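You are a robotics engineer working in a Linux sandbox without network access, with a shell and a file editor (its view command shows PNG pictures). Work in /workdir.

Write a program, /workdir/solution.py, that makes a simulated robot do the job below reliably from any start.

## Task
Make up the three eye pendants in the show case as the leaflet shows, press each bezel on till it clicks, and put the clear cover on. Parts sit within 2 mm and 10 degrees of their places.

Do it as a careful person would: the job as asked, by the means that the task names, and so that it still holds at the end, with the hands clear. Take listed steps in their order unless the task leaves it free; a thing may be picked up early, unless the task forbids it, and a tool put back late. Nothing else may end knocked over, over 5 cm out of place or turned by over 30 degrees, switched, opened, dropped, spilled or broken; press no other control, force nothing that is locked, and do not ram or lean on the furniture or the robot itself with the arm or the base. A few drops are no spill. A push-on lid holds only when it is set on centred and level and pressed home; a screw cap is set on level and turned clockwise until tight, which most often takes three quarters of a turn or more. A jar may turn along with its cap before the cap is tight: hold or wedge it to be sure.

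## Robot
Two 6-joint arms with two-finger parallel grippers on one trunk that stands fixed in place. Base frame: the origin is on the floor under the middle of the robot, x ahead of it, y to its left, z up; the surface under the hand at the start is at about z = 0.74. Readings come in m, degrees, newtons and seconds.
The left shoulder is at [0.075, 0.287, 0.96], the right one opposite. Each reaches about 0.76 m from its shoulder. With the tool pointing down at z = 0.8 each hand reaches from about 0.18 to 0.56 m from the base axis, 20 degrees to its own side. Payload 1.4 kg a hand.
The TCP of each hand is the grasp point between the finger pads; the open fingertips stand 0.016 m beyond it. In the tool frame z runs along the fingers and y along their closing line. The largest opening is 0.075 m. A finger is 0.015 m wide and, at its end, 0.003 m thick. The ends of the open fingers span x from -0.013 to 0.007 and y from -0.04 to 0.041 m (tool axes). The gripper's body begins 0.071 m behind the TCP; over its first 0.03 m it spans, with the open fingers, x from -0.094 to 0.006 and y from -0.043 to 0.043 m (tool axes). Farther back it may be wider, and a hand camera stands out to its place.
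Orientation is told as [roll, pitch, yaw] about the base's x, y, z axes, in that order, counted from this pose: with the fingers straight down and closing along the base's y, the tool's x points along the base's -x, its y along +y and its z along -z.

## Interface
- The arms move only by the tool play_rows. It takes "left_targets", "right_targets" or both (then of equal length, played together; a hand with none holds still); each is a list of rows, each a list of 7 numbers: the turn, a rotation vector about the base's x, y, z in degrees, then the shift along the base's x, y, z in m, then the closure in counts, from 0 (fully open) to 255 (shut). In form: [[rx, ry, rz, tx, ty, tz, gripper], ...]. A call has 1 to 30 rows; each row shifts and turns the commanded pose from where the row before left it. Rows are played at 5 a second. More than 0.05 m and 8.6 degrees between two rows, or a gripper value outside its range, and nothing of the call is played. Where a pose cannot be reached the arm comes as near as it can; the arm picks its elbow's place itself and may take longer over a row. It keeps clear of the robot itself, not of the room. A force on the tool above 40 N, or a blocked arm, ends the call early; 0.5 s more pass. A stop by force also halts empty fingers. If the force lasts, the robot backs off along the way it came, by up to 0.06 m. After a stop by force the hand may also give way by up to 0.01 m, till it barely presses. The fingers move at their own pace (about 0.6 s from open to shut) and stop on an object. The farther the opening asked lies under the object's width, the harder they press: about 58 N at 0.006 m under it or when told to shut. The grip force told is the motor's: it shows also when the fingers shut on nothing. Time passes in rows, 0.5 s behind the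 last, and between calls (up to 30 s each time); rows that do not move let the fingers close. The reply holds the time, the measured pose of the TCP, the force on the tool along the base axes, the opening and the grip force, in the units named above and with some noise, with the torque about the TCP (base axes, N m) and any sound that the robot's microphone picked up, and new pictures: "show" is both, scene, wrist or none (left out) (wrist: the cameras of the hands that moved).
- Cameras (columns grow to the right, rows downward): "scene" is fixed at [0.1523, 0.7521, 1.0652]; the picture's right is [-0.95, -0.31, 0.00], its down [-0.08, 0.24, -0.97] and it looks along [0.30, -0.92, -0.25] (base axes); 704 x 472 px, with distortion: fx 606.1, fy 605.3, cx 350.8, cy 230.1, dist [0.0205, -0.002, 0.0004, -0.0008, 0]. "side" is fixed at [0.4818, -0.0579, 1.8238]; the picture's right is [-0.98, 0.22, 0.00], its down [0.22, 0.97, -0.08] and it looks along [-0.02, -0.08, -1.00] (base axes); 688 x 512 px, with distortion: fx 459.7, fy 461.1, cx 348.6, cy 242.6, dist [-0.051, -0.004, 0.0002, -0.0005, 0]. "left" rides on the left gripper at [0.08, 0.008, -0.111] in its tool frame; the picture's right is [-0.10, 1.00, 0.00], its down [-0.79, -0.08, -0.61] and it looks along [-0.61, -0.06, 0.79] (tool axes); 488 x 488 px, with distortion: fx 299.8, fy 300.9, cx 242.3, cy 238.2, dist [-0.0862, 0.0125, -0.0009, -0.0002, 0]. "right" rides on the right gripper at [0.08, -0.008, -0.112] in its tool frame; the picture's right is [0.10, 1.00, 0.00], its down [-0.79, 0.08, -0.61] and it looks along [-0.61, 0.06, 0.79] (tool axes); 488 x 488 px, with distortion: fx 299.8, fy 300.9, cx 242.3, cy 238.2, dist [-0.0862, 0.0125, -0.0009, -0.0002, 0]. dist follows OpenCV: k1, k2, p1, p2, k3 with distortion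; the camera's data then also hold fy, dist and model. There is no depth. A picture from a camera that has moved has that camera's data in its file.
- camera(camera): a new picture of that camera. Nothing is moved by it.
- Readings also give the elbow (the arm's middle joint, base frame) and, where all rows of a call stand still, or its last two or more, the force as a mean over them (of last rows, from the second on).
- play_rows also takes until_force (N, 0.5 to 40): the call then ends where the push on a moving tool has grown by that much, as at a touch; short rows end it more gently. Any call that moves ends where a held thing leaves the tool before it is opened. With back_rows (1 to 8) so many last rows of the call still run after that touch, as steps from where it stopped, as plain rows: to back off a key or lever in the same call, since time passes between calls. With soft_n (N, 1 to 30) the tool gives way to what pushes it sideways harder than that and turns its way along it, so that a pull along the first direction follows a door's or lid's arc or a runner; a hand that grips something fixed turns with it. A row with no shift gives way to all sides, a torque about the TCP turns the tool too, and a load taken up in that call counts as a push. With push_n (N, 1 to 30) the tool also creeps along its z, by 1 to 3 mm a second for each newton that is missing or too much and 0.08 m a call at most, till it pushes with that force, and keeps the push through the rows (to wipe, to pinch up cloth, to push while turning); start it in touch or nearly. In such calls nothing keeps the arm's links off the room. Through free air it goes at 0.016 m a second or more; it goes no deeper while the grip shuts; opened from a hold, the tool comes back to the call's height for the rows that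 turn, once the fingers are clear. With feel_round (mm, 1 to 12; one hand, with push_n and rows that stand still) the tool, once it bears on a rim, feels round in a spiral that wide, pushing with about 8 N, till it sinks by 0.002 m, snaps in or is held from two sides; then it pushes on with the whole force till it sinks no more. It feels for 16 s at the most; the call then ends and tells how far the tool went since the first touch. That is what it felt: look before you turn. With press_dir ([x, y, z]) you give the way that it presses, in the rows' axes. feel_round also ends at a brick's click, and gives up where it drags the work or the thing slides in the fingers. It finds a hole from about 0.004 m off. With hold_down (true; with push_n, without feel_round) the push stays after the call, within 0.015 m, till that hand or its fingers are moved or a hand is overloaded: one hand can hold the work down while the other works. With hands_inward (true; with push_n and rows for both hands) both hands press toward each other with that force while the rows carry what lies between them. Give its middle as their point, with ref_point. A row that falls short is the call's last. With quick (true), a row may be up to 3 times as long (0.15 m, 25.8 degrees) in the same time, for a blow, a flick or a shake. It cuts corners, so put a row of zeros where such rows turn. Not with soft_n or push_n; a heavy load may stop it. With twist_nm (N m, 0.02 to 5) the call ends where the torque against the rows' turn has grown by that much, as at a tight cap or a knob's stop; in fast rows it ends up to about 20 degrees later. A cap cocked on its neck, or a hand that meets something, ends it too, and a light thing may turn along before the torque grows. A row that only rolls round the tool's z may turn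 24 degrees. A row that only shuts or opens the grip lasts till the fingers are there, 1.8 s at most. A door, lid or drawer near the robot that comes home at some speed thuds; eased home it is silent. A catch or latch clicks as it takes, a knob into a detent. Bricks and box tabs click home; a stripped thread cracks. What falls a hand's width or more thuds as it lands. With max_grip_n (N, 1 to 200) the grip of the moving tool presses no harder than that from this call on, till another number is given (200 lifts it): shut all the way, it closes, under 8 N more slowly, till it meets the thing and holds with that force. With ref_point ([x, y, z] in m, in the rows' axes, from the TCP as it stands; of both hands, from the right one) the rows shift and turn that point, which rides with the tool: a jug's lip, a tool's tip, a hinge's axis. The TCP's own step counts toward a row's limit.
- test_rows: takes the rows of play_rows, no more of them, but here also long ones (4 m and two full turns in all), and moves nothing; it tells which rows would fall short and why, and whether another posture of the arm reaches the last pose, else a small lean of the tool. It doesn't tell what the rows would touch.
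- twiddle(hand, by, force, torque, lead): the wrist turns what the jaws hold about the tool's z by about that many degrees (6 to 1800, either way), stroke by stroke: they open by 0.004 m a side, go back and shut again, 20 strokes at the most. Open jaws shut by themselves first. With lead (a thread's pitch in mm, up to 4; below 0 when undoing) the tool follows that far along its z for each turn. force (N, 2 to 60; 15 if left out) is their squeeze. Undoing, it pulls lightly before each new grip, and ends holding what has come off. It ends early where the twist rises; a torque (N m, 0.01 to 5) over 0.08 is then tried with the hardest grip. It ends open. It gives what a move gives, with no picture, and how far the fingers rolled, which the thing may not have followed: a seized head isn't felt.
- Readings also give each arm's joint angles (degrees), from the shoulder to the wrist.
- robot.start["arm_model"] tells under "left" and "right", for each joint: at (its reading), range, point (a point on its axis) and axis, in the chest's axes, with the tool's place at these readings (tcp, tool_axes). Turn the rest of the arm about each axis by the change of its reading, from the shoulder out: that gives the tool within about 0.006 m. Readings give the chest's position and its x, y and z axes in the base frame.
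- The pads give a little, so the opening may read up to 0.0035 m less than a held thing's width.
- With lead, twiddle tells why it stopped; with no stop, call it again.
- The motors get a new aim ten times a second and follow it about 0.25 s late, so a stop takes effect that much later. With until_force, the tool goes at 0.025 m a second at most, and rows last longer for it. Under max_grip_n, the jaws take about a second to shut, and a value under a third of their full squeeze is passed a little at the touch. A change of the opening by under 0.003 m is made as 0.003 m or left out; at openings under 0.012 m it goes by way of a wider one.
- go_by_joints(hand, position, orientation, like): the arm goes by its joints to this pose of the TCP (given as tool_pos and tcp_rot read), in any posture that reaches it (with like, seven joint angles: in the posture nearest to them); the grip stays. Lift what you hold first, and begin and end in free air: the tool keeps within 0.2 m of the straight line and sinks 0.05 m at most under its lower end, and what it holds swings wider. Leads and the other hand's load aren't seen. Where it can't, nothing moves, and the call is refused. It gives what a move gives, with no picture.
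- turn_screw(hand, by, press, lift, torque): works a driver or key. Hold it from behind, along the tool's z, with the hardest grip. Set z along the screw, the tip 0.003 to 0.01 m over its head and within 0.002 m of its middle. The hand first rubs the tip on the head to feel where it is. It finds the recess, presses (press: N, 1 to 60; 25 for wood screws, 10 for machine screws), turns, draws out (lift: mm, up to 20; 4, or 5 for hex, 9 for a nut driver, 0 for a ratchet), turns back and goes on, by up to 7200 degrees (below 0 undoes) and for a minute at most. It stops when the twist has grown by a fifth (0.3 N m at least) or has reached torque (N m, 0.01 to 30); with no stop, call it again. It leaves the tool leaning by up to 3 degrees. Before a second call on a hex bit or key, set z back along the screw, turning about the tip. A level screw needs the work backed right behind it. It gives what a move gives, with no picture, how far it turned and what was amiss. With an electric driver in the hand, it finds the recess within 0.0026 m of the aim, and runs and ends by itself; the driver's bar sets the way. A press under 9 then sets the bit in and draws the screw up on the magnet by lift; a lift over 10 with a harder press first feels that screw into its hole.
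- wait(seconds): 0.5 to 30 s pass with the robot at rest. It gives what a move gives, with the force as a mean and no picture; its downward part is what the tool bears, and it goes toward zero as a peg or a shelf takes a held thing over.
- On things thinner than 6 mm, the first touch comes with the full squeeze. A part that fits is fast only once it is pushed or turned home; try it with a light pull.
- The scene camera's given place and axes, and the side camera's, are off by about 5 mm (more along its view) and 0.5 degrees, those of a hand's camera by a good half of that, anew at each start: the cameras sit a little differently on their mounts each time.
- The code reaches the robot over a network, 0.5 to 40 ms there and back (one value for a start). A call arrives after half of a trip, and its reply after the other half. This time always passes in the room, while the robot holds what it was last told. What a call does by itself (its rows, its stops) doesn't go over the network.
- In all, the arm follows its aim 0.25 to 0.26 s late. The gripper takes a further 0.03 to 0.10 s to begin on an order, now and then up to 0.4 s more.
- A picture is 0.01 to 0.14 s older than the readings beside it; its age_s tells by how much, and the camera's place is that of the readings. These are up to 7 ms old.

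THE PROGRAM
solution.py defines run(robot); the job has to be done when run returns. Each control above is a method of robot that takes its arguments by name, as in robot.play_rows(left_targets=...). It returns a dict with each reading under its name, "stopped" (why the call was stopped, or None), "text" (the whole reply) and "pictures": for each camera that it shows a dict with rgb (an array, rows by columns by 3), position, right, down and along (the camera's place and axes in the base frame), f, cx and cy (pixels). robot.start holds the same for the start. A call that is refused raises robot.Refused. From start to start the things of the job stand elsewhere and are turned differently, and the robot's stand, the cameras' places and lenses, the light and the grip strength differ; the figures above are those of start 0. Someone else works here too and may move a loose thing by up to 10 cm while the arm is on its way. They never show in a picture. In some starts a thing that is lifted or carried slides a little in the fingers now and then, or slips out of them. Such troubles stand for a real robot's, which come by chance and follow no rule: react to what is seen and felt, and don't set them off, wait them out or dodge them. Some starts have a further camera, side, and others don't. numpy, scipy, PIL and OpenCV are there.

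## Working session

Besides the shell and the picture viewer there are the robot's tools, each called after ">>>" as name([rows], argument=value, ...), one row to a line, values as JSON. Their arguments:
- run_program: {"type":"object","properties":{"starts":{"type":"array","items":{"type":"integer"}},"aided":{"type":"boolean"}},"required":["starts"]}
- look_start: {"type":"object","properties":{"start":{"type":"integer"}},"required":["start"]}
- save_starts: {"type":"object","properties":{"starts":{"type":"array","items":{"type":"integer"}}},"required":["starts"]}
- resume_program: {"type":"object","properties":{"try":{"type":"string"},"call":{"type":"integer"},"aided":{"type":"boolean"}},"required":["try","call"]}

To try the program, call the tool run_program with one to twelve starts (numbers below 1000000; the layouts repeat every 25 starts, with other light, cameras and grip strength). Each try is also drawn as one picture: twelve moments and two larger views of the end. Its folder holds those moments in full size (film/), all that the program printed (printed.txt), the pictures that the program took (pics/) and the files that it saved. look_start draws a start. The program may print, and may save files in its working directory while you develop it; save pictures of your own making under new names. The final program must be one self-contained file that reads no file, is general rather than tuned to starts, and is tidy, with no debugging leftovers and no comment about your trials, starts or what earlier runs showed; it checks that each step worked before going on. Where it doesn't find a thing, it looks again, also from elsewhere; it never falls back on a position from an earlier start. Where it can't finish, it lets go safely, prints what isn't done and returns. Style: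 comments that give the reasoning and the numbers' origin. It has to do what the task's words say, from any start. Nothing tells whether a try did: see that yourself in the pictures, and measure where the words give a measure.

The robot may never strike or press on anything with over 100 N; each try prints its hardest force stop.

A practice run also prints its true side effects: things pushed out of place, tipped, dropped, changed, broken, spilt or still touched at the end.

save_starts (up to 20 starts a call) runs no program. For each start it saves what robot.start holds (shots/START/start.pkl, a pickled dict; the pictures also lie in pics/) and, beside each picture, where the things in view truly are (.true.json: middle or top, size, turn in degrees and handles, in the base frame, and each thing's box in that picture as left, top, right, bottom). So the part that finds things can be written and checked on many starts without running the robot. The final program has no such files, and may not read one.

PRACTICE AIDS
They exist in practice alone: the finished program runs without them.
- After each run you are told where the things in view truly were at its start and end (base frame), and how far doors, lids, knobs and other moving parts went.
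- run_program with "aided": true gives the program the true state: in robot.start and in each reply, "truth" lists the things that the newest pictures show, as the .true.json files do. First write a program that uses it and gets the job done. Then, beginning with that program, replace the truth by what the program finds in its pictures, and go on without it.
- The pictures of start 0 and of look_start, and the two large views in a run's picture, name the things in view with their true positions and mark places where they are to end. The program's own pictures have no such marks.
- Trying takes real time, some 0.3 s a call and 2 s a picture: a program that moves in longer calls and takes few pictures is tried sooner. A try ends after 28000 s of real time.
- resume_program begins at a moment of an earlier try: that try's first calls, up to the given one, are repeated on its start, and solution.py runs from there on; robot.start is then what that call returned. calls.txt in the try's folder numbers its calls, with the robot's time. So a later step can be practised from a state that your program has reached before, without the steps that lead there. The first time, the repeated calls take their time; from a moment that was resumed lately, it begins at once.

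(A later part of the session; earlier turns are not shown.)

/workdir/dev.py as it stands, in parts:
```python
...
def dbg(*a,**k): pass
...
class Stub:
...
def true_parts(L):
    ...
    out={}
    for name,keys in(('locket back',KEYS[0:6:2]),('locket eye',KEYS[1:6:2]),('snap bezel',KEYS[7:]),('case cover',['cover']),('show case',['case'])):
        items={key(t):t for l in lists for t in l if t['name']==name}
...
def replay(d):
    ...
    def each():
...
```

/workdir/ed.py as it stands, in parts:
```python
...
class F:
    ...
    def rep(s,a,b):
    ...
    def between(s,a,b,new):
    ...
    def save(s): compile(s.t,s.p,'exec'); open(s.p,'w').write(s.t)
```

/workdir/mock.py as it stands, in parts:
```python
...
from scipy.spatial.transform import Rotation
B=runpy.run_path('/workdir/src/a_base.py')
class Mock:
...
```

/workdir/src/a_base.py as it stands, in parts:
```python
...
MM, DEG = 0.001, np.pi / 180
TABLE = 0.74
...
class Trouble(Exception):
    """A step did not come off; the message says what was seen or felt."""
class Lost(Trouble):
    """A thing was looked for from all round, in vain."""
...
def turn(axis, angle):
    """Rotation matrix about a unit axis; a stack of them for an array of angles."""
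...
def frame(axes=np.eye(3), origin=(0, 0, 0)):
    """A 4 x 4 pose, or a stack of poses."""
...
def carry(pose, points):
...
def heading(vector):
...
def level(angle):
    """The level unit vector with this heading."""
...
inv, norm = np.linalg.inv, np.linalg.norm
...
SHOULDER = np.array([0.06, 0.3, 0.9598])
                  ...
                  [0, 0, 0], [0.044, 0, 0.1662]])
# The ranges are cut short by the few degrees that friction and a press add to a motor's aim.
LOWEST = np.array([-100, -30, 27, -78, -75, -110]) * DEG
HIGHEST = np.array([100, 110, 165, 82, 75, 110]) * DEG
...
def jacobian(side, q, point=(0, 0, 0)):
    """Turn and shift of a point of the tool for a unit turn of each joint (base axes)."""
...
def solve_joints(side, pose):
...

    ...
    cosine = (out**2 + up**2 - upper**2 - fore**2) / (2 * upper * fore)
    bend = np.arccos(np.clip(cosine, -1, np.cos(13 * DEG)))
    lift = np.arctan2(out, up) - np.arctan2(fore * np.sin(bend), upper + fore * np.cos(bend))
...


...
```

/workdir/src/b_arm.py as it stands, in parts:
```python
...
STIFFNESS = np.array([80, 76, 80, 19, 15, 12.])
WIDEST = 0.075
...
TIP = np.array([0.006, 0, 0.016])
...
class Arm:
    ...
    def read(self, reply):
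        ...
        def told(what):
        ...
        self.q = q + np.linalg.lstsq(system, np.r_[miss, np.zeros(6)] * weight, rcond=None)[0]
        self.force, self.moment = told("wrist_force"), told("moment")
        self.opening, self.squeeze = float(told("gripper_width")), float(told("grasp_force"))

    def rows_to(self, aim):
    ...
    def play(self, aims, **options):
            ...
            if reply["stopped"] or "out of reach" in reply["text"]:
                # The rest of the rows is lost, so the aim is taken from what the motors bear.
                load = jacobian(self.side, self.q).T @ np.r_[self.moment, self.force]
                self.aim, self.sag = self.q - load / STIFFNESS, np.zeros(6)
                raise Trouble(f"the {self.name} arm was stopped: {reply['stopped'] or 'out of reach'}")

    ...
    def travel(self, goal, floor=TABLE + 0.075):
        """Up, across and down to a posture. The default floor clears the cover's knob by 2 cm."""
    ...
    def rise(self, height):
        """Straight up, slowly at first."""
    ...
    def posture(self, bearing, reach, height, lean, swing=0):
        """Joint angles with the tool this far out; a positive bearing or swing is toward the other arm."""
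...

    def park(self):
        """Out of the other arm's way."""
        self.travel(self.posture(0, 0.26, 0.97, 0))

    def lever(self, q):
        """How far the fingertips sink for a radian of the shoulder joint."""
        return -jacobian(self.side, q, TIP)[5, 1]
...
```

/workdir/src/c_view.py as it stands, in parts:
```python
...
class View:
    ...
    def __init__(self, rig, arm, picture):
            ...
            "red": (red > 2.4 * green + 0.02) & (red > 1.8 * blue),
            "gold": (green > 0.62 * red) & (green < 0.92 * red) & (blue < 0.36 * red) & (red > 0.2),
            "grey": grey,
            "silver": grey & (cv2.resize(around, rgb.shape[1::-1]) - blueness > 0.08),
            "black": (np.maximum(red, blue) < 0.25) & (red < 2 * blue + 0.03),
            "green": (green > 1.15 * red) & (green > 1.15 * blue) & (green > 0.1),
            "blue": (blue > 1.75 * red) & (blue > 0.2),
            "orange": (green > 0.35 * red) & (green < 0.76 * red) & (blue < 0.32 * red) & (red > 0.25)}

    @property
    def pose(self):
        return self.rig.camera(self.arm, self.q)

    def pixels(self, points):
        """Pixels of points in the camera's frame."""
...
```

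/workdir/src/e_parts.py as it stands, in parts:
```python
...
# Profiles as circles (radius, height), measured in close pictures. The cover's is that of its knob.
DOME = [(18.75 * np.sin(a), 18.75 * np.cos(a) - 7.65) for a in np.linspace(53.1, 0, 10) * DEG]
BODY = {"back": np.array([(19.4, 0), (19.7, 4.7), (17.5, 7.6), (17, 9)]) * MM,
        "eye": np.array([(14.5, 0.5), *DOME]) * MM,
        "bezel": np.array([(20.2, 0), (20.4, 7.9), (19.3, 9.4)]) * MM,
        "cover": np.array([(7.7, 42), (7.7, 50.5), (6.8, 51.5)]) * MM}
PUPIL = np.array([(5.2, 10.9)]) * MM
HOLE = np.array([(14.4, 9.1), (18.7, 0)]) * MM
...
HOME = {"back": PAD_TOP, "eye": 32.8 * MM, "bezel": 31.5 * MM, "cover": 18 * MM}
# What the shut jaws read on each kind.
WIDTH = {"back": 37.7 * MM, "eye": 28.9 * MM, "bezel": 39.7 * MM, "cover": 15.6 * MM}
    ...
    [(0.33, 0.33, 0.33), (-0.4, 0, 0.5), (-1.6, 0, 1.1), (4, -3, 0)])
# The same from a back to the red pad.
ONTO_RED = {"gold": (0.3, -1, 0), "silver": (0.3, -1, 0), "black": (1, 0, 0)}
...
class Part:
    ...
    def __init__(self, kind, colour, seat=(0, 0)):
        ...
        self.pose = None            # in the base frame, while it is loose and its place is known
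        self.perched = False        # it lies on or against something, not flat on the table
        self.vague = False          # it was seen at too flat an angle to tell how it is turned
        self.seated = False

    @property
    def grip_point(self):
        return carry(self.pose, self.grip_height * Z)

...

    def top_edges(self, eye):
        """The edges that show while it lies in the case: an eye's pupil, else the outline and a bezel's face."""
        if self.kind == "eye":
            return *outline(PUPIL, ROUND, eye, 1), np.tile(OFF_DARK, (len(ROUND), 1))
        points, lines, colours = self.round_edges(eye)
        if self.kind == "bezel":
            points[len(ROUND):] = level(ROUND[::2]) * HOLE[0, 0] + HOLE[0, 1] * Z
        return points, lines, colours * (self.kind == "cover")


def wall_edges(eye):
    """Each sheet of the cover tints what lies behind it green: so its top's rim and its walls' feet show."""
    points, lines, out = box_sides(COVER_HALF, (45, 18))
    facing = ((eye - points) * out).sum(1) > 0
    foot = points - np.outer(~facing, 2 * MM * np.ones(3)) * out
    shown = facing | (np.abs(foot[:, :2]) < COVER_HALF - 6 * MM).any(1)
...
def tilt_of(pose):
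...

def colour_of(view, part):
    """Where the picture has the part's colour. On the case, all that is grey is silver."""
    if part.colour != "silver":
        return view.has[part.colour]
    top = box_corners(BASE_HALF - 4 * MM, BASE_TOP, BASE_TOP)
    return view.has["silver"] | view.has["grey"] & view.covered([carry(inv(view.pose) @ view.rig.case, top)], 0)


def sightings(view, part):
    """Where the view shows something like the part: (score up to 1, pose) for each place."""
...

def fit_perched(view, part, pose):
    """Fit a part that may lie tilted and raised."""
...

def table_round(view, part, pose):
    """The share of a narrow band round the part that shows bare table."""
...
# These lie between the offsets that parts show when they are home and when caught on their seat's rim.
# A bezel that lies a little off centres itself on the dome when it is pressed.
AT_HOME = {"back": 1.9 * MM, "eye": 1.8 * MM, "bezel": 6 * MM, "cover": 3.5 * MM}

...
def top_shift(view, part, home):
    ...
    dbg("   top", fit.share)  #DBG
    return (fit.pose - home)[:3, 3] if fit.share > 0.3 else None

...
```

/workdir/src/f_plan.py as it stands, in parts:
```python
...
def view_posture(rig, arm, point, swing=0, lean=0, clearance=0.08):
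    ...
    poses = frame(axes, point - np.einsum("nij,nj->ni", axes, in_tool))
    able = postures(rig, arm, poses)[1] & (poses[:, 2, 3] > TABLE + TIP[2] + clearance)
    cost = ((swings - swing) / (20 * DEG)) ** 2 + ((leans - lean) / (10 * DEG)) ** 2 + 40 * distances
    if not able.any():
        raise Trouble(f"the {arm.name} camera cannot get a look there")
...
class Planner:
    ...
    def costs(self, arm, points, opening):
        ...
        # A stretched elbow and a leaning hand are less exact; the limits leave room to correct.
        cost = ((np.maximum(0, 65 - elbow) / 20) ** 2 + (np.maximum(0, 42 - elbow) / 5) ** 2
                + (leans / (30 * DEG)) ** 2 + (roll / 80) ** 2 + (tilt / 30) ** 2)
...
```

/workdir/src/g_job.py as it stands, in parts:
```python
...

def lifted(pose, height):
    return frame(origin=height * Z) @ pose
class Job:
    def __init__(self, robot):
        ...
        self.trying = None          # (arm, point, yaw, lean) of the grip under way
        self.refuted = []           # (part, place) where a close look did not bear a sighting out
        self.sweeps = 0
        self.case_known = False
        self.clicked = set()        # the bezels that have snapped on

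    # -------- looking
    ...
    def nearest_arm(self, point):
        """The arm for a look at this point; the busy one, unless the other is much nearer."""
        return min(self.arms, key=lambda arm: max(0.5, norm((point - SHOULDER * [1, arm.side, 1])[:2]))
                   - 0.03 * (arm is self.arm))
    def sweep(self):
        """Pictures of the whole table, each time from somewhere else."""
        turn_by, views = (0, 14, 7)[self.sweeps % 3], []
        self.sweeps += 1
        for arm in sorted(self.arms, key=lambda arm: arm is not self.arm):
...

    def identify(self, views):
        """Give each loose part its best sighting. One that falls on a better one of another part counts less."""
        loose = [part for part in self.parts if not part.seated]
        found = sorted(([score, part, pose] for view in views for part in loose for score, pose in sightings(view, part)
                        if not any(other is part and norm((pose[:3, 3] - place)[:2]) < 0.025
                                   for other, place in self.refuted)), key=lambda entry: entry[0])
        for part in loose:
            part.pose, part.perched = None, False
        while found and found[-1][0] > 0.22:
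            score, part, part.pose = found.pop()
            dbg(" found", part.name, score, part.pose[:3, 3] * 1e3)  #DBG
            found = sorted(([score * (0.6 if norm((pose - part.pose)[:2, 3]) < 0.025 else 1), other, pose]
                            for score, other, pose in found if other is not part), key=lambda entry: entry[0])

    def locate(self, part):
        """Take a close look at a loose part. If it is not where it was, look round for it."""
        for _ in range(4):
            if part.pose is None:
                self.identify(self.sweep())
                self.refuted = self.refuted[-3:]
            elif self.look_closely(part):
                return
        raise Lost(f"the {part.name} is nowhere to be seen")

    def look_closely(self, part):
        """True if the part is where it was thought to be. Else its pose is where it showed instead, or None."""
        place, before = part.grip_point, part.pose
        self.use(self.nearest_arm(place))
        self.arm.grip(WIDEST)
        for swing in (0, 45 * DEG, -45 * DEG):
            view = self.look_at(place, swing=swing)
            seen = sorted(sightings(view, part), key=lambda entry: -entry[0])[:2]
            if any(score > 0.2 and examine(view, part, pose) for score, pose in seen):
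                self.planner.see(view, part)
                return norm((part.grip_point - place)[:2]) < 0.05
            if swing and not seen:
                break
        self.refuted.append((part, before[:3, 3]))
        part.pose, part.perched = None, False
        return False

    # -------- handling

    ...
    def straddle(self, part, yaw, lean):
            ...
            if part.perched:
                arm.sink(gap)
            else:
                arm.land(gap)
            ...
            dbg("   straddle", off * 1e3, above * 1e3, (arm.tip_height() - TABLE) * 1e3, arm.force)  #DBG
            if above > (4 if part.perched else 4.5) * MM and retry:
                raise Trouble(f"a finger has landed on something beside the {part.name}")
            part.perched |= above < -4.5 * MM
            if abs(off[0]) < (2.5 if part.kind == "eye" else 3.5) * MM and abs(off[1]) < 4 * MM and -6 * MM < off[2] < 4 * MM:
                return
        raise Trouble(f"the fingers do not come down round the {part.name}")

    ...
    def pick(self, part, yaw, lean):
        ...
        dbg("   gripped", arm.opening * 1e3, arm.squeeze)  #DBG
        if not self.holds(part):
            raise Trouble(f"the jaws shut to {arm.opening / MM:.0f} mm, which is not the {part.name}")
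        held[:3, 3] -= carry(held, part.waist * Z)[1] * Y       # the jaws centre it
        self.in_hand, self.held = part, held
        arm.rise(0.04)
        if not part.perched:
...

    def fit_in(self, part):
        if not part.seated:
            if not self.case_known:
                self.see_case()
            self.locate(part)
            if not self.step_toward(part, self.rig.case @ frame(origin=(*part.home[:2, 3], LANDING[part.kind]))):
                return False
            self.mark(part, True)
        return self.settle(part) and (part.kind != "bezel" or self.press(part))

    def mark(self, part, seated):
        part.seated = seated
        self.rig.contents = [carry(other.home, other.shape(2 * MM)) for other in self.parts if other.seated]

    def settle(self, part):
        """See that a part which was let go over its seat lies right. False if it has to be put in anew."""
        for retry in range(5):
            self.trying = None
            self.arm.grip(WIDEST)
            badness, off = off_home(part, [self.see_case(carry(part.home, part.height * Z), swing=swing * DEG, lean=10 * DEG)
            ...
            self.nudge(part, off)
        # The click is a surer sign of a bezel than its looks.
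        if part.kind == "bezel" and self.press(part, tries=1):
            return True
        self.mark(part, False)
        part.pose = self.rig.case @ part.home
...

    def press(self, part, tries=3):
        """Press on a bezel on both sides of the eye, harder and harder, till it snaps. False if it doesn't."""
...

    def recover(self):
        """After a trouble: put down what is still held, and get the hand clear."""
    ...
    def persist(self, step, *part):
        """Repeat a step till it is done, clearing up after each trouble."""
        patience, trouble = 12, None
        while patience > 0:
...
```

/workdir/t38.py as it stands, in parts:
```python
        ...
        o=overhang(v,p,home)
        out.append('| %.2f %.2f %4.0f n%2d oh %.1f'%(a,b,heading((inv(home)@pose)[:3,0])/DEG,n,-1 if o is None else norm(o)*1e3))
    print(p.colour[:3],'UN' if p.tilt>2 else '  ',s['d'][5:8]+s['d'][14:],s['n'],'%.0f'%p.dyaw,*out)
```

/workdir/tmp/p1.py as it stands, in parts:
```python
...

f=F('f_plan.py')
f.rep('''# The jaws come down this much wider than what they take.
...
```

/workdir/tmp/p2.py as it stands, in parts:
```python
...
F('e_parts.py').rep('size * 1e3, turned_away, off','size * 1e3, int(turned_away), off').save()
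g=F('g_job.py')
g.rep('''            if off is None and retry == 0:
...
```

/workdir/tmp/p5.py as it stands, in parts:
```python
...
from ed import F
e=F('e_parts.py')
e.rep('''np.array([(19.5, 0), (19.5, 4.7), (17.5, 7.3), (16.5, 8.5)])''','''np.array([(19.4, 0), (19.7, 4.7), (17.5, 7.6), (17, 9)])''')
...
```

View /workdir/start0/pics/000_side.png

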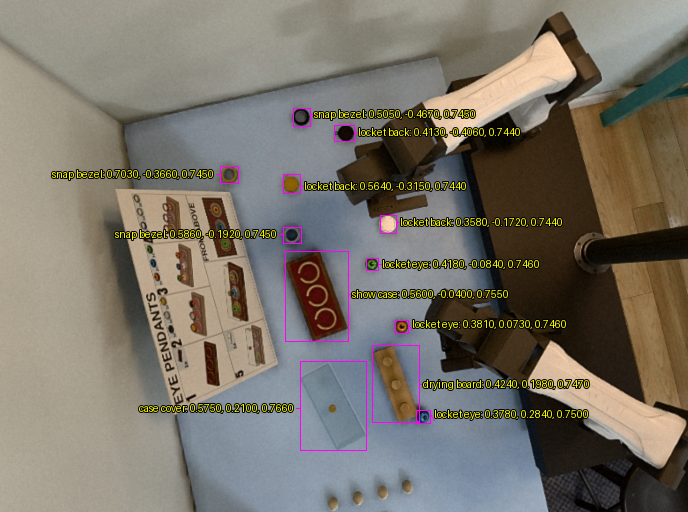

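```bash
cd /workdir && cp -r src tmp/src_025 && python - <<'E'
from ed import F
F('a_base.py').rep('''    bend = np.arccos(np.clip(cosine, -1, np.cos(13 * DEG)))''','''    bend = np.arccos(np.clip(cosine, -1, np.cos(22 * DEG)))''').rep('''# The ranges are cut short by the few degrees that friction and a press add to a motor's aim.
LOWEST = np.array([-100, -30, 27, -78, -75, -110]) * DEG''','''# The ranges are cut short by the few degrees that friction and a press add to a motor's aim. The elbow
# stays bent by 22 degrees: that costs 10 mm of reach, and a straighter one reads friction as a large force.
LOWEST = np.array([-100, -30, 36, -78, -75, -110]) * DEG''').save()
F('b_arm.py').rep('''                # The rest of the rows is lost, so the aim is taken from what the motors bear.
                load = jacobian(self.side, self.q).T @ np.r_[self.moment, self.force]
                self.aim, self.sag = self.q - load / STIFFNESS, np.zeros(6)
''','''                self.aim = self.q.copy()        # the rest of the rows is lost
''').rep('''        self.force, self.moment = told("wrist_force"), told("moment")
        self.opening, self.squeeze = float(told("gripper_width")), float(told("grasp_force"))
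''','''        self.opening = float(told("gripper_width"))
        self.force, self.squeeze = told("wrist_force"), float(told("grasp_force"))  #DBG
''').rep('''        """Out of the other arm's way."""
        self.travel(self.posture(0, 0.26, 0.97, 0))''','''        """Out of the other arm's way: 10 degrees outward, or as far as the lane allows."""
        self.travel(self.posture(-min(10 * DEG, (-0.372 - self.lane[0]) / 0.3 if self.side < 0 else np.inf), 0.26, 1, 0))''').save()
F('f_plan.py').rep('''    able = postures(rig, arm, poses)[1] & (poses[:, 2, 3] > TABLE + TIP[2] + clearance)
    cost = ((swings - swing) / (20 * DEG)) ** 2 + ((leans - lean) / (10 * DEG)) ** 2 + 40 * distances
''','''    q, able = postures(rig, arm, poses)
    able &= poses[:, 2, 3] > TABLE + TIP[2] + clearance
    cost = (((swings - swing) / (20 * DEG)) ** 2 + ((leans - lean) / (10 * DEG)) ** 2 + 40 * distances
            + (np.maximum(0, 46 - q[:, 2] / DEG) / 6) ** 2)
''').rep("(np.maximum(0, 42 - elbow) / 5) ** 2","(np.maximum(0, 48 - elbow) / 5) ** 2").save()
F('c_view.py').rep('''            "gold": (green > 0.62 * red) & (green < 0.92 * red) & (blue < 0.36 * red) & (red > 0.2),
            "grey": grey,
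            "silver": grey & (cv2.resize(around, rgb.shape[1::-1]) - blueness > 0.08),
            "black": (np.maximum(red, blue) < 0.25) & (red < 2 * blue + 0.03),
''','''            "gold": (green > 0.5 * red) & (green < red) & (blue < 0.45 * red) & (red > 0.2),
            "silver": grey & (cv2.resize(around, rgb.shape[1::-1]) - blueness > 0.08),
            "black": np.maximum(red, blue) < 0.27,
''').rep('''            "orange": (green > 0.35 * red) & (green < 0.76 * red) & (blue < 0.32 * red) & (red > 0.25)}
''','''            "orange": (green > 0.35 * red) & (green < 0.76 * red) & (blue < 0.32 * red) & (red > 0.25)}
        # Against the case, gold has to be told from brass and black from dark red, but all grey is silver.
        self.has_on_case = self.has | {
            "gold": (green > 0.62 * red) & (green < 0.92 * red) & (blue < 0.36 * red) & (red > 0.2),
            "silver": grey,
            "black": (np.maximum(red, blue) < 0.25) & (red < 2 * blue + 0.03)}
''').save()
F('e_parts.py').between('''def colour_of(view, part):''','''def sightings(''','''def colour_of(view, part):
    """Where the picture has the part's colour."""
    shape = (box_corners(BASE_HALF - 4 * MM, BASE_TOP, BASE_TOP) if part.colour == "silver"
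             else box_corners(BASE_HALF + 2 * MM, 0, RING_TOP))
    case = view.covered([carry(inv(view.pose) @ view.rig.case, shape)], 0)
    return np.where(case, view.has_on_case[part.colour], view.has[part.colour])


''').rep('''DOME = [(18.75 * np.sin(a), 18.75''','''DOME = [(19.1 * np.sin(a), 18.75''').rep("np.array([(14.5, 0.5), *DOME])","np.array([(14.75, 0.5), *DOME])").rep("PUPIL = np.array([(5.2, 10.9)])","PUPIL = np.array([(5.4, 10.9)])").save()
E
cat ed.py; sed -n '/def colour_of/,/+12p/p' src/e_parts.py | head -14; python t65.py . | sed -E 's/ +/ /g; s/\[ /[/g; s/ \]/]/g'
```

```text
"tiny edit helper"
class F:
    def __init__(s,name): s.p='/workdir/src/'+name; s.t=open(s.p).read()
    def rep(s,a,b):
        assert s.t.count(a)==1,(s.t.count(a),a[:80]); s.t=s.t.replace(a,b); return s
    def between(s,a,b,new):
        "replace from the start of a up to (not incl.) b; b None = end"
        assert s.t.count(a)==1,(s.t.count(a),a[:80]); i=s.t.index(a); j=len(s.t) if b is None else s.t.index(b,i+1); s.t=s.t[:i]+new+s.t[j:]; return s
    def save(s): compile(s.t,s.p,'exec'); open(s.p,'w').write(s.t)
def colour_of(view, part):
    """Where the picture has the part's colour."""
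    shape = (box_corners(BASE_HALF - 4 * MM, BASE_TOP, BASE_TOP) if part.colour == "silver"
             else box_corners(BASE_HALF + 2 * MM, 0, RING_TOP))
    case = view.covered([carry(inv(view.pose) @ view.rig.case, shape)], 0)
    return np.where(case, view.has_on_case[part.colour], view.has[part.colour])


def sightings(view, part):
    """Where the view shows something like the part: (score up to 1, pose) for each place."""
    step, middle = 2 * MM, part.waist
    plane = frame(origin=(*view.pose[:2, 3], TABLE + middle))
    pixels = view.from_above(plane, (360, 360), step)
    seated = view.covered([carry(inv(view.pose) @ view.rig.case, shape) for shape in view.rig.contents], 0)
black back near 53 true [0.9 0.93 0.94 0.96] <.3: 0 false [0.09 0.36] cross [0.24 0.25] exam fails 0 perched 0 as back 0.0
black back far 71 true [0.42 0.51 0.57 0.88] <.3: 0 false [0.31 0.69] cross [0.23 0.29]
black bezel near 45 true [0.76 0.82 0.83 0.89] <.3: 0 false [0.2 0.41] cross [0.47 0.67] exam fails 0 perched 0 as back 37.0
black bezel far 71 true [0.59 0.73 0.82 0.87] <.3: 0 false [0.18 0.24] cross [0.51 0.69]
blue eye near 70 true [0.82 0.89 0.97 1.] <.3: 0 false [0.01 0.43] cross [nan nan] exam fails 0 perched 0 as back 0.0
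blue eye far 59 true [0.78 0.83 0.86 0.9] <.3: 0 false [0.2 0.29] cross [nan nan]
gold back near 46 true [0.62 0.92 0.96 0.98] <.3: 0 false [0.29 0.41] cross [0.16 0.17] exam fails 0 perched 0 as back 0.0
gold back far 58 true [0. 0.47 0.68 0.88] <.3: 1 false [0.33 0.65] cross [0.15 0.42]
gold bezel near 43 true [0.3 0.83 0.86 0.9] <.3: 0 false [0.12 0.16] cross [0.37 0.49] exam fails 1 perched 0 as back 6.0
gold bezel far 79 true [0.5 0.67 0.78 0.84] <.3: 0 false [0.15 0.33] cross [0.36 0.47]
green eye near 72 true [0. 0.9 0.97 1.] <.3: 1 false [0. 0.4] cross [nan nan] exam fails 0 perched 0 as back 0.0
green eye far 70 true [0.68 0.82 0.87 0.9] <.3: 0 false [0. 0.41] cross [nan nan]
orange eye near 76 true [0. 0.88 0.96 1.] <.3: 1 false [0.39 0.89] cross [nan nan] exam fails 0 perched 0 as back 0.0
orange eye far 80 true [0.61 0.68 0.86 0.89] <.3: 0 false [0.4 0.5] cross [nan nan]
silver back near 60 true [0.39 0.56 0.69 0.8] <.3: 0 false [0.36 0.5] cross [0.33 0.42] exam fails 1 perched 0 as back 0.0
silver back far 70 true [0.52 0.57 0.68 0.77] <.3: 0 false [0.42 0.88] cross [0.27 0.3]
silver bezel near 53 true [0.5 0.57 0.74 0.82] <.3: 0 false [0.24 0.5] cross [0.45 0.48] exam fails 0 perched 0 as back 0.0
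silver bezel far 82 true [0. 0.66 0.74 0.82] <.3: 1 false [0.3 0.47] cross [0.46 0.88]
```

```bash
cd /workdir && python t65.py 'gold|silver' show >/dev/null; python - <<'E'
import pickle
R=pickle.load(open('tmp/det.pkl','rb'))
print([(r[0],r[1],r[2],round(r[4],2),round(r[7],2)) for r in R if r[7]>r[4]-.1])
print([(r[0],r[1],r[2],round(r[4],2),round(r[5],2)) for r in R if r[5]>r[4]-.05])
E
```

```text
[('gold bezel', '021_0', 347, np.float64(0.3), np.float64(0.46)), ('gold bezel', '021_9', 21, np.float64(0.5), np.float64(0.45)), ('silver bezel', '024_101', 21, np.float64(0.67), np.float64(0.88)), ('silver bezel', '024_103', 21, np.float64(0.74), np.float64(0.64)), ('silver bezel', '024_103', 59, np.float64(0.54), np.float64(0.47)), ('silver bezel', '024_103', 67, np.float64(0.52), np.float64(0.44)), ('silver bezel', '024_107', 19, np.float64(0.89), np.float64(0.86)), ('silver bezel', '024_111', 84, np.float64(0.5), np.float64(0.48)), ('silver bezel', '025_109', 35, 0, 0), ('silver back', '025_116', 150, np.float64(0.39), np.float64(0.4)), ('gold back', '025_117', 35, 0, np.float64(0.42))]
[('silver back', '024_101', 21, np.float64(0.81), np.float64(0.88)), ('silver back', '024_107', 19, np.float64(0.81), np.float64(0.86)), ('silver bezel', '025_109', 35, 0, np.float64(0.16)), ('gold back', '025_117', 35, 0, np.float64(0.23))]
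```

View /workdir/tmp/s.png

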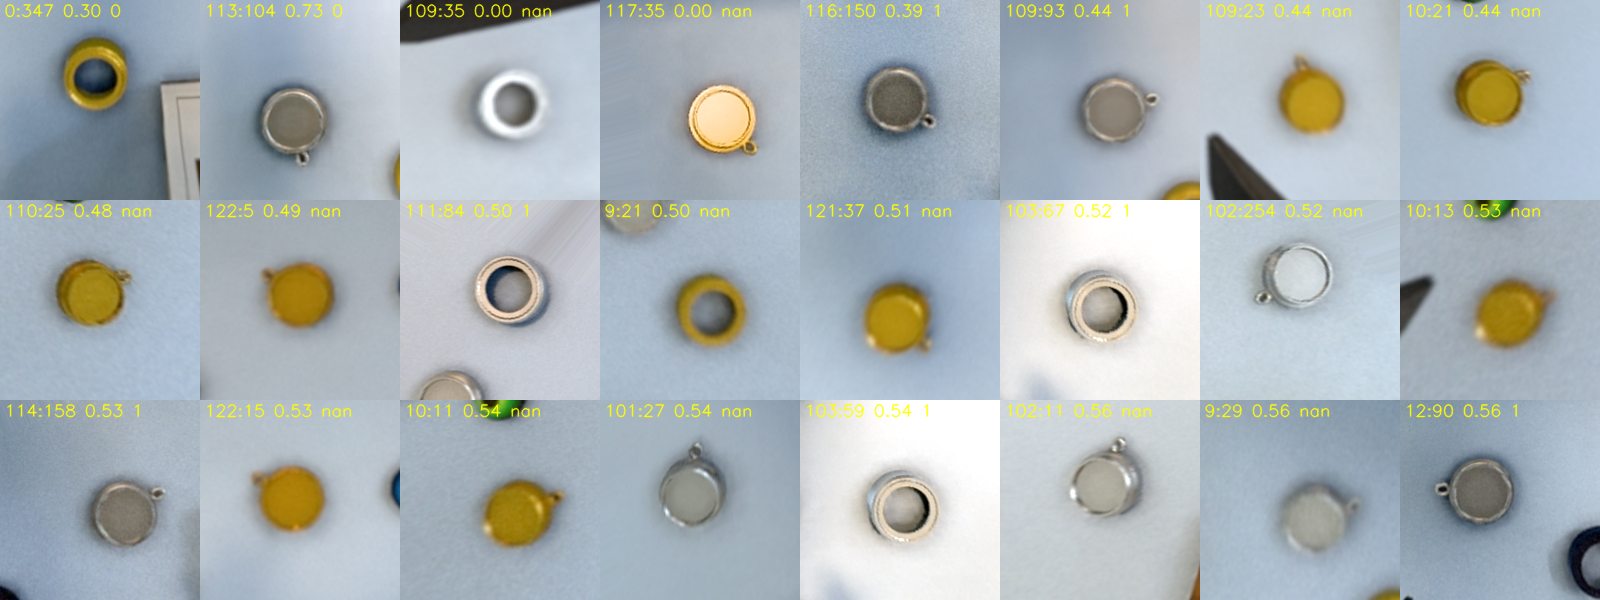

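```bash
cd /workdir && python - <<'E'
from ed import F
f=F('e_parts.py')
f.between('''    def top_edges(self, eye):''','''def wall_edges(''','''    def top_edges(self, eye):
        """The edges that show while it lies in the case: an eye's pupil, the cover's knob, a bezel's face."""
        if self.kind == "eye":
            return *outline(PUPIL, ROUND, eye, 1), np.tile(OFF_DARK, (len(ROUND), 1))
        if self.kind == "cover":
            return self.round_edges(eye)
        # A bezel's wall mirrors the ring, so its near edge is of no use; nor is the rim of a black one's hole.
        lines = [(BODY["bezel"][1:], heading(eye) + np.linspace(80, 280, 36) * DEG, ONTO_RED[self.colour]),
                 (HOLE[:1], ROUND, (0.6, 0, 0))][:1 if self.colour == "black" else 2]
        parts = [(*outline(circles + (0, PROUD), at, eye, 1), np.tile(colour, (len(at), 1)))
                 for circles, at, colour in lines]
        return [np.vstack(column) for column in zip(*parts)]


''')
f.rep('''# What the shut jaws read on each kind.''','''PROUD = 0.8 * MM        # a bezel stands this much higher till it is pressed on
# What the shut jaws read on each kind.''')
f.rep('''# The same from a back to the red pad.''','''# The same from a back or bezel to the red pad.''')
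f.rep('''# A bezel that lies a little off centres itself on the dome when it is pressed.
AT_HOME = {"back": 1.9 * MM, "eye": 1.8 * MM, "bezel": 6 * MM, "cover": 3.5 * MM}''','''AT_HOME = {"back": 1.9 * MM, "eye": 1.8 * MM, "bezel": 2.5 * MM, "cover": 3.5 * MM}''')
f.rep('''    return (fit.pose - home)[:3, 3] if fit.share > 0.3 else None''','''    # A back and its ring alone pass for nearly half of a bezel's edges.
    return (fit.pose - home)[:3, 3] if fit.share > (0.5 if part.kind == "bezel" else 0.3) else None''')
f.rep('''        self.perched = False        # it lies''','''        self.leads = []             # (score, pose) of other places where something like it has shown
        self.deeper = 2 * MM        # how far under its reckoned underside the fingertips go when it is perched
        self.perched = False        # it lies''')
f.rep('''def sightings(view, part):
    """Where the view shows something like the part: (score up to 1, pose) for each place."""
''','''def apart(pose, other):
    return norm((pose - other)[:2, 3])


def sightings(view, part):
    """Where the view shows something like the part: (score up to 1, pose) for each place."""
''')
f.rep('''def fit_perched(view, part, pose):''','''def own_sightings(view, part):
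    """Sightings, best first. A bezel has a back's size and colour: where one matches clearly better, it is no back."""
    bezels = list(sightings(view, Part("bezel", part.colour))) if part.kind == "back" else []
    return sorted(((score, pose) for score, pose in sightings(view, part) if score > 0.2
                   and not any(apart(pose, other) < 0.015 and rival > score + 0.1 for rival, other in bezels)),
                  key=lambda entry: -entry[0])


def fit_perched(view, part, pose):''')
f.save()
E
python t20.py bezel | sed -E 's/ +/ /g; s/\[ /[/g; s/ \]/]/g' | cut -c1-80; cat > t75.py <<'E'
from dev import *
L,rig,V=replay('runs/025_start120'); ims=[];lab=[]
parts=[Part(kd,col,seat) for kd,cols in LEAFLET.items() for col,seat in zip(cols,SEATS)]
for v in V:
    if v.n not in(463,465,472,474,513,515,562,564,586,588,604,606): continue
    rig.contents=[carry(p.home,p.shape(2*MM)) for p in parts[:6]]; p=parts[6]
    t=min([t for t in v.truth if t['name']=='snap bezel'],key=lambda t:norm(np.array(t['centre'][:2])-(.52,-.014)))
    S=own_sightings(v,p); out=[]
    for sc,pose in S[:2]:
        ok=examine(v,p,pose); out.append((round(sc,2),ok,((carry(p.pose,.0047*Z)-t['centre'])*1e3).round(),round(tilt_of(p.pose)/DEG)))
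    print(v.n,t['tilt'],*out)
E
python t75.py
```

```text
 01912 504 silver bezel 5 [3.5 0.3 1.8] b 1.82 off 4.6 0 [2.6 1.2 1.7
 0210 466 black bezel 5 [-0.1 2.1 1.8] b 1.69 off 4.2 0 [2.6 -0.3 
 0219 406 black bezel 6 [0.4 -1.9 1.8] b inf
 024104 493 silver bezel 6 [-2.4 0.9 1.8] b 1.45 off 3.6 0 [1.7 2.3 0.8
 025110 455 black bezel 9 [-3.9 -3.5 1.8] b 1.77 off 4.4 0 [2.2 2.3 1.3
 025115 381 black bezel 5 [1.8 1.1 1.8] b 1.24 off 3.1 0 [1.6 0.6 1.4
 025118 375 silver bezel 6 [-2.9 0.8 1.8] b 1.83 off 4.6 0 [-2.8 1.1 
 025120 424 gold bezel 6 [-1.4 2. 1.8] b 1.70 off 4.2 0 [1.9 2.4 1.1
 025120 465 gold bezel 28 [7.6 13.8 2.8] b inf
 025120 474 gold bezel 28 [7.6 13.8 2.8] b inf
 025120 515 gold bezel 28 [6.8 14.9 3.8] b inf
 025120 536 gold bezel 28 [7.7 14.8 3.8] b inf
 025120 564 gold bezel 24 [7.6 6.8 2.8] b inf
 025120 588 gold bezel 26 [12.4 -1.9 2.8] b inf
 025120 606 gold bezel 25 [-1. -11.1 2.8] b inf
 025120 623 gold bezel 24 [-1.5 -10. 2.8] b inf
 025122 394 black bezel 5 [1.3 -2. 1.8] b 1.39 off 3.5 0 [2.1 1.3 1. 
 025122 418 black bezel 6 [-1.8 -3.8 1.8] b 1.77 off 4.4 0 [3.2 -2. 
seated gold bezel 31 [0.53 0.69 0.84]
seated silver bezel 34 [0.51 0.64 0.78]
seated black bezel 30 [0.47 0.66 0.74]
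463 28
465 28
472 28
474 28
513 28
515 28
562 24
564 24
586 26
588 26
604 25
606 25
```

```bash
cd /workdir && python - <<'E'
from ed import F
F('e_parts.py').rep('''def table_round(view, part, pose):''','''def astray(view, part):
    """The pose of a part that has slipped half off its seat and leans outward there, or None."""
    home = view.rig.case @ part.home
    poses = [home @ frame(turn(np.cross(Z, way), tilt), reach * way + 3 * MM * Z) for way in level(ROUND[::3])
             for reach in (8 * MM, 14 * MM, 20 * MM) for tilt in (15 * DEG, 27 * DEG)]
    pose, _ = search(view, part.plain_edges, poses, square(3 * MM, MM))
    fit = Fit(view, part.plain_edges, pose, spread(6 * DEG, 1e-3, 3 * MM, 3 * MM), (3, 2, 1.5, 1.5))
    face = carry(fit.seen, level(ROUND) * np.mean(BANDS[part.kind][1]) * MM + part.height * Z)
    coloured = view.share(view.pixels(face)[None], colour_of(view, part)).mean()
    dbg("   astray", fit.share, coloured, fit.pose[:3, 3] * 1e3, pose=fit.pose)  #DBG
    return fit.pose if fit.share > 0.6 and coloured > 0.7 and apart(fit.pose, home) > 4 * MM else None


def table_round(view, part, pose):''').save()
E
cat > t75.py <<'E'
import dev
from dev import *
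import multiprocessing
G=[]; dev.dbg=lambda *a,**k: G.append((a,k)) if a[0]=='   astray' else None
def one(d):
    L,rig,V=replay(d); out=[]
    parts=[Part(kd,col,seat) for kd,cols in LEAFLET.items() for col,seat in zip(cols,SEATS)]
    chk={n:k['part'] for n,a,k in L['notes'] if k.get('stage')=='check' and ('eye' in k['part'] or a[2]>.9 and 'bezel' in k['part'] or '120' in d and 460<n<625)}
    for v in V:
        nm=chk.get(v.n) or chk.get(v.n+2)
        if not nm: continue
        i=[p.name for p in parts].index(nm); p=parts[6+i%3]; rig.contents=[]
        r=astray(v,p); a,k=G[-1]
        ts=[t for t in v.truth if t['name']=='snap bezel' and norm((t['centre']-(rig.case@p.home)[:3,3])[:2])<.03]
        out.append((p.colour,a[1],a[2],r is not None,ts and ts[0]['tilt'],ts and ((carry(k['pose'],.0047*Z)-ts[0]['centre'])*1e3).round(),round(tilt_of(k['pose'])/DEG)))
    return out
R=sum(multiprocessing.Pool(2).map(one,['runs/025_start%d'%s for s in(120,110,112,115,118,119,121,122)]),[])
for r in R:
    if r[4] or r[3]: print(r[0],'%.2f %.2f'%r[1:3],*r[3:])
for c in('gold','silver','black'):
    a=np.array([r[1:3] for r in R if r[0]==c and r[4]==[]]); print(c,len(a),a[np.argsort(-a.min(1))[:4]].ravel())
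E
python t75.py
```

```text
gold 0.74 0.71 True [] [] 10
gold 0.83 1.00 True 28 [ 6. -4.  0.] 28
gold 0.85 0.94 True 28 [ 6. -4.  0.] 27
gold 0.85 1.00 True 28 [ 6. -5.  1.] 27
gold 0.81 0.71 True 28 [ 6. -6.  1.] 27
gold 0.93 0.92 True 28 [ 7. -6. -1.] 27
gold 0.68 0.92 True 28 [ 6. -2. -1.] 18
gold 0.94 0.86 True 28 [ 7. -6.  0.] 28
gold 0.53 0.92 False 28 [ 8. -1. -3.] 13
gold 0.83 1.00 True 24 [ 4. -5.  1.] 23
gold 0.64 0.88 True 24 [ 7. -4. -1.] 27
gold 0.85 0.99 True 26 [ 6. -2.  1.] 25
gold 0.71 1.00 True 26 [ 5. -5.  2.] 24
gold 0.90 0.96 True 25 [ 8. -3. -4.] 26
gold 0.86 0.75 True 25 [ 6. -3. -0.] 27
gold 0.68 1.00 True 24 [ 7. -5.  1.] 17
gold 0.76 1.00 True 24 [ 6. -5.  1.] 23
gold 0.69 0.74 True [] [] 14
gold 16 [0.74 0.71 0.69 0.74 0.65 0.65 0.64 0.66]
silver 16 [0.57 0.57 0.52 0.49 0.47 0.57 0.52 0.44]
black 16 [0.72 0.24 0.54 0.21 0.43 0.2  0.42 0.19]
```

```bash
cd /workdir && python - <<'E'
from ed import F
F('b_arm.py').between('''    def park(self):''','''    def lever(''','''    def park(self):
        """Out of the other arm's way: 10 degrees outward, or as far as the lane has room for the hand."""
        room = np.abs(self.lane).max() - SHOULDER[1] - 0.072
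        self.travel(self.posture(-min(room / 0.3, 10 * DEG), 0.26, 1, 0))

''').save()
f=F('e_parts.py')
f.rep('''"""The pose of a part that has slipped half off its seat and leans outward there, or None."""''','''"""The pose of a bezel that has slipped half off its pendant and leans outward there, or None."""''')
f.rep("level(ROUND) * np.mean(BANDS[part.kind][1]) * MM + part.height * Z","level(ROUND) * 17 * MM + part.height * Z")
f.rep("fit.share > 0.6 and coloured > 0.7 and","fit.share > 0.7 and coloured > 0.8 and")
f.rep('''    seated = view.covered([carry(inv(view.pose) @ view.rig.case, shape) for shape in view.rig.contents], 0)
    colour = view.share(pixels, colour_of(view, part) & ~seated)
''','''    # What is in the case already could pass for a back or a bezel, but not for another eye.
    seated = view.covered([carry(inv(view.pose) @ view.rig.case, shape) for shape in view.rig.contents], 0)
    colour = view.share(pixels, colour_of(view, part) & ~(seated & (part.kind != "eye")))
''')
f.rep('''        self.seated = False

''','''        self.seated = False
        self.misfits = 0            # how often it was taken out again since the part beneath was looked at
        self.presses = 0            # how often it was pressed in vain since it was put in

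''')
f.save()
f=F('g_job.py')
f.rep('''def lifted(pose, height):''','''# Places to look at for a thing that is missing; a picture takes in some 0.15 m round each.
LOOKOUTS = np.array([(x, y, TABLE) for x in (0.3, 0.45, 0.6) for y in np.arange(-0.5, 0.5, 0.16)])


def lifted(pose, height):''')
f.rep('''        self.refuted = []           # (part, place) where a close look did not bear a sighting out
        self.sweeps = 0
        self.case_known = False
        self.clicked = set()        # the bezels that have snapped on
''','''        self.searches = 0           # each one takes other viewpoints
        self.case_known = False
        self.snaps = 0              # how many had been heard when the last part was picked up
''')
f.rep("max(0.5, norm((point","max(0.45, norm((point")
f.rep('''(0, 14, 7)[self.sweeps % 3], []
        self.sweeps += 1''','''(0, 14, 7)[self.searches % 3], []
        self.searches += 1''')
f.between('''    def identify(self, views):''','''    # -------- handling''','''    def identify(self, views):
        """Give each part its best sighting. One that falls on a better one of another part counts less."""
        for part in self.parts:
            part.leads = [lead for view in views for lead in own_sightings(view, part)]
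        found = [(score, part, pose) for part in self.parts for score, pose in part.leads]
        while found:
            score, part, part.pose = max(found, key=lambda entry: entry[0])
            dbg(" found", part.name, score, part.pose[:3, 3] * 1e3)  #DBG
            found = [(score * (0.6 if apart(pose, part.pose) < 0.025 else 1), other, pose)
                     for score, other, pose in found if other is not part]

    def locate(self, part):
        """Take a close look at a loose part. If it is not where it was, follow other leads and look round."""
        lookouts, refuted, last = None, [], self.rig.case if part.pose is None else part.pose
        for _ in range(3 * len(LOOKOUTS)):
            if part.pose is not None:
                refuted.append(part.pose)
                if self.look_closely(part):
                    return
                part.leads = [(score, pose) for score, pose in part.leads if apart(pose, refuted[-1]) > 0.025]
                continue
            # A place that a close look did not bear out needs a better sighting to get another.
            score, pose = max(((score - 0.15 * sum(apart(pose, place) < 0.025 for place in refuted), pose)
                               for score, pose in part.leads), key=lambda lead: lead[0], default=(0, None))
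            if score > 0.33:
                part.pose, part.perched = pose, False
                continue
            if lookouts is None:
                self.searches += 1
                lookouts = sorted((point for point in LOOKOUTS if point[1] > self.arms[1].lane[0] - 0.05),
                                  key=lambda point: -norm(point - last[:3, 3]))
            if not lookouts:
                break
            self.use(self.nearest_arm(lookouts[-1]))
            self.arm.grip(WIDEST)
            view = self.look_at(lookouts.pop(), swing=(35, -35, 0)[self.searches % 3] * DEG, clearance=0.12)
            part.leads += own_sightings(view, part)
        raise Lost(f"the {part.name} is nowhere to be seen")

    def look_closely(self, part):
        """True if the part is where it was thought to be. Else its pose is where it showed instead, or None."""
        place, in_case = part.grip_point, over_case(self.rig, part.pose)
        self.use(self.nearest_arm(place))
        self.arm.grip(WIDEST)
        for swing in (0, 45 * DEG, -45 * DEG):
            view = self.look_at(place, swing=swing)
            seen = own_sightings(view, part)
            part.leads += seen
            if any(examine(view, part, pose) for _, pose in seen[:2]):
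                self.planner.see(view, part)
                return norm((part.grip_point - place)[:2]) < 0.05
            if part.kind == "bezel" and in_case and follow_case(view):
                part.pose, part.perched = astray(view, part), True
                if part.pose is not None:
                    return True
        part.pose, part.perched = None, False
        return False

''')
f.rep('''                arm.sink(gap)
            else:''','''                arm.sink(gap + part.deeper)
            else:''')
f.rep('''            if above > (4 if part.perched else 4.5) * MM and retry:
''','''            if above > (7 if part.perched else 4.5) * MM and retry:
''')
f.rep('''            part.perched |= above < -4.5 * MM
            if abs(off[0]) < (2.5 if part.kind == "eye" else 3.5) * MM and abs(off[1]) < 4 * MM and -6 * MM < off[2] < 4 * MM:
''','''            part.perched |= above < -4.5 * MM
            if (abs(off[0]) < (2.5 if part.kind == "eye" else 3.5) * MM and abs(off[1]) < 4 * MM
                    and -5 * MM - part.deeper < off[2] < (7 if retry else 4) * MM):
''')
f.rep('''        if not self.holds(part):
            raise Trouble(f"the jaws shut to''','''        if not self.holds(part):
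            if part.perched:        # too narrow: they slipped off its top; too wide: they met what it lies on
                part.deeper = np.clip(part.deeper + np.sign(WIDTH[part.kind] - arm.opening) * 3 * MM, -4 * MM, 8 * MM)
            raise Trouble(f"the jaws shut to''')
f.rep('''        self.in_hand, self.held = part, held
''','''        self.in_hand, self.held, self.snaps = part, held, sum(arm.snaps for arm in self.arms)
''')
f.between('''    def fit_in(self, part):''','''    def settle(self, part):''','''    def fit_in(self, part):
        if not part.seated:
            if not self.case_known:
                self.see_case()
            self.locate(part)
            if part.misfit and part.kind in ("eye", "bezel") and not over_case(self.rig, part.pose):
                # The fault may lie with the part beneath, or have dislodged it.
                part.misfit = not self.fit_in(self.parts[self.parts.index(part) - len(SEATS)])
                return False
            if not self.step_toward(part, self.rig.case @ frame(origin=(*part.home[:2, 3], LANDING[part.kind]))):
                return False
            self.mark(part, True)
        return self.press(part) if part.kind == "bezel" else self.settle(part)

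    def mark(self, part, seated):
        part.seated, part.misfit, part.presses = seated, not seated, 0
        self.rig.contents = [carry(other.home, other.shape(2 * MM)) for other in self.parts if other.seated]

''')
f.rep('''        # The click is a surer sign of a bezel than its looks.
        if part.kind == "bezel" and self.press(part, tries=1):
            return True
''','')
f.between('''    def press(self, part, tries=3):''','''    def recover(self):''','''    def clicked(self):
        return sum(arm.snaps for arm in self.arms) > self.snaps

    def press(self, part):
        """Press on a bezel on both sides of the eye, harder and harder, till it clicks. False if it doesn't.

        One that is caught on the back's collar would tip off, so it is looked at before each press.
        """
        if self.clicked() or not self.settle(part):
            return self.clicked()
        if part.presses == 2:
            self.take_back(part, np.zeros(3))
            return False
        # 31 mm puts the fingertips on the bezel's flat top, clear of the dome.
        self.rest_on(part, carry(part.home, part.height * Z), 31 * MM)
        part.presses += 1
        if part.presses == 2:
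            self.planner.failures.append(self.trying)
        self.trying = None
        for force in range(4, 29, 3):
            # A share away from the shoulder takes load off the wrist, whose motors are the softest.
            self.arm.push(force * ((0.3, 0.2)[part.presses - 1] * level(self.arm.q[0]) - Z), rows=2)
            if self.clicked():
                break
        dbg("   press", force, self.arm.force)  #DBG
        self.arm.push(0 * Z)
        self.arm.rise(0.03)
        return self.clicked()

''')
f.rep("patience, trouble = 12, None","patience, trouble = 16, None")
f.save()
F('e_parts.py').rep('''        self.misfits = 0            # how often it was taken out again since the part beneath was looked at
''','''        self.misfit = False         # it has come out again since the part beneath was looked at
''').save()
E
cat mock.py | head -40; python - <<'E'
import pickle,glob,collections
c=collections.Counter()
for d in glob.glob('/workdir/runs/02[45]*'):
    for nm,k,r in pickle.load(open(d+'/log.pkl','rb'))['calls']:
        if r.get('heard'): c[str(r['heard'])[:60]]+=1
print(c)
E
```

```text
import glob,json,pickle,numpy as np,runpy,sys
from scipy.spatial.transform import Rotation
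B=runpy.run_path('/workdir/src/a_base.py')
class Mock:
    class Refused(Exception): pass
    def __init__(s,n=0):
        s.start=pickle.load(open(f'/workdir/shots/{n}/start.pkl','rb')); s.start['truth']=[t for f in glob.glob(f'/workdir/shots/{n}/pics/*side.true.json') for t in json.load(open(f))['things']]; s.r=dict(s.start); s.n=0;s.rows=0
        s.T={h:B['frame'](Rotation.from_euler('xyz',s.r[h+'_tcp_rot'],degrees=True).as_matrix()@np.diag([-1,1,-1]),s.r[h+'_tool_pos']) for h in('left','right')}
    def play_rows(s,**k):
        s.n+=1; s.r=dict(s.r,stopped=None,text='')
        for h,sd in(('left',1),('right',-1)):
            rows=k.get(h+'_targets')
            if not rows: continue
            assert len(rows)<=30; s.rows+=len(rows)
            for r in rows:
                assert np.linalg.norm(r[:3])<8.6 and np.linalg.norm(r[3:6])<.05,r
                T=s.T[h]; T[:3,:3]=Rotation.from_rotvec(r[:3],degrees=True).as_matrix()@T[:3,:3]; T[:3,3]+=r[3:6]
                q=B['solve_joints'](sd,T); qd=np.degrees(q)
                if np.abs(B['tool_pose'](sd,q)-T).max()>1e-3 or abs(qd[3])>88 or abs(qd[5])>118: print('OUT',h,qd.round(),T[:3,3])
                if T[2,3]<.745: print('LOW',T[:3,3])
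            s.r[h+'_tool_pos']=T[:3,3].tolist(); s.r[h+'_tcp_rot']=Rotation.from_matrix(T[:3,:3]@np.diag([-1,1,-1])).as_euler('xyz',degrees=True).tolist()
            s.r[h+'_joint angles']=np.insert(qd*np.where([1,0,0,0,1,1],-sd,1)+[0,0,0,0,90,0],2,0).tolist()
        return s.r
    def wait(s,**k): return s.r
    def camera(s,camera): return s.r
if __name__=='__main__':
    import os; os.chdir('/workdir/tmp')
    for n in sys.argv[1:] or [0]:
        m=Mock(int(n)); runpy.run_path('/workdir/solution.py')['run'](m); print('calls',m.n,'rows',m.rows)
Counter({'snap': 59})
```

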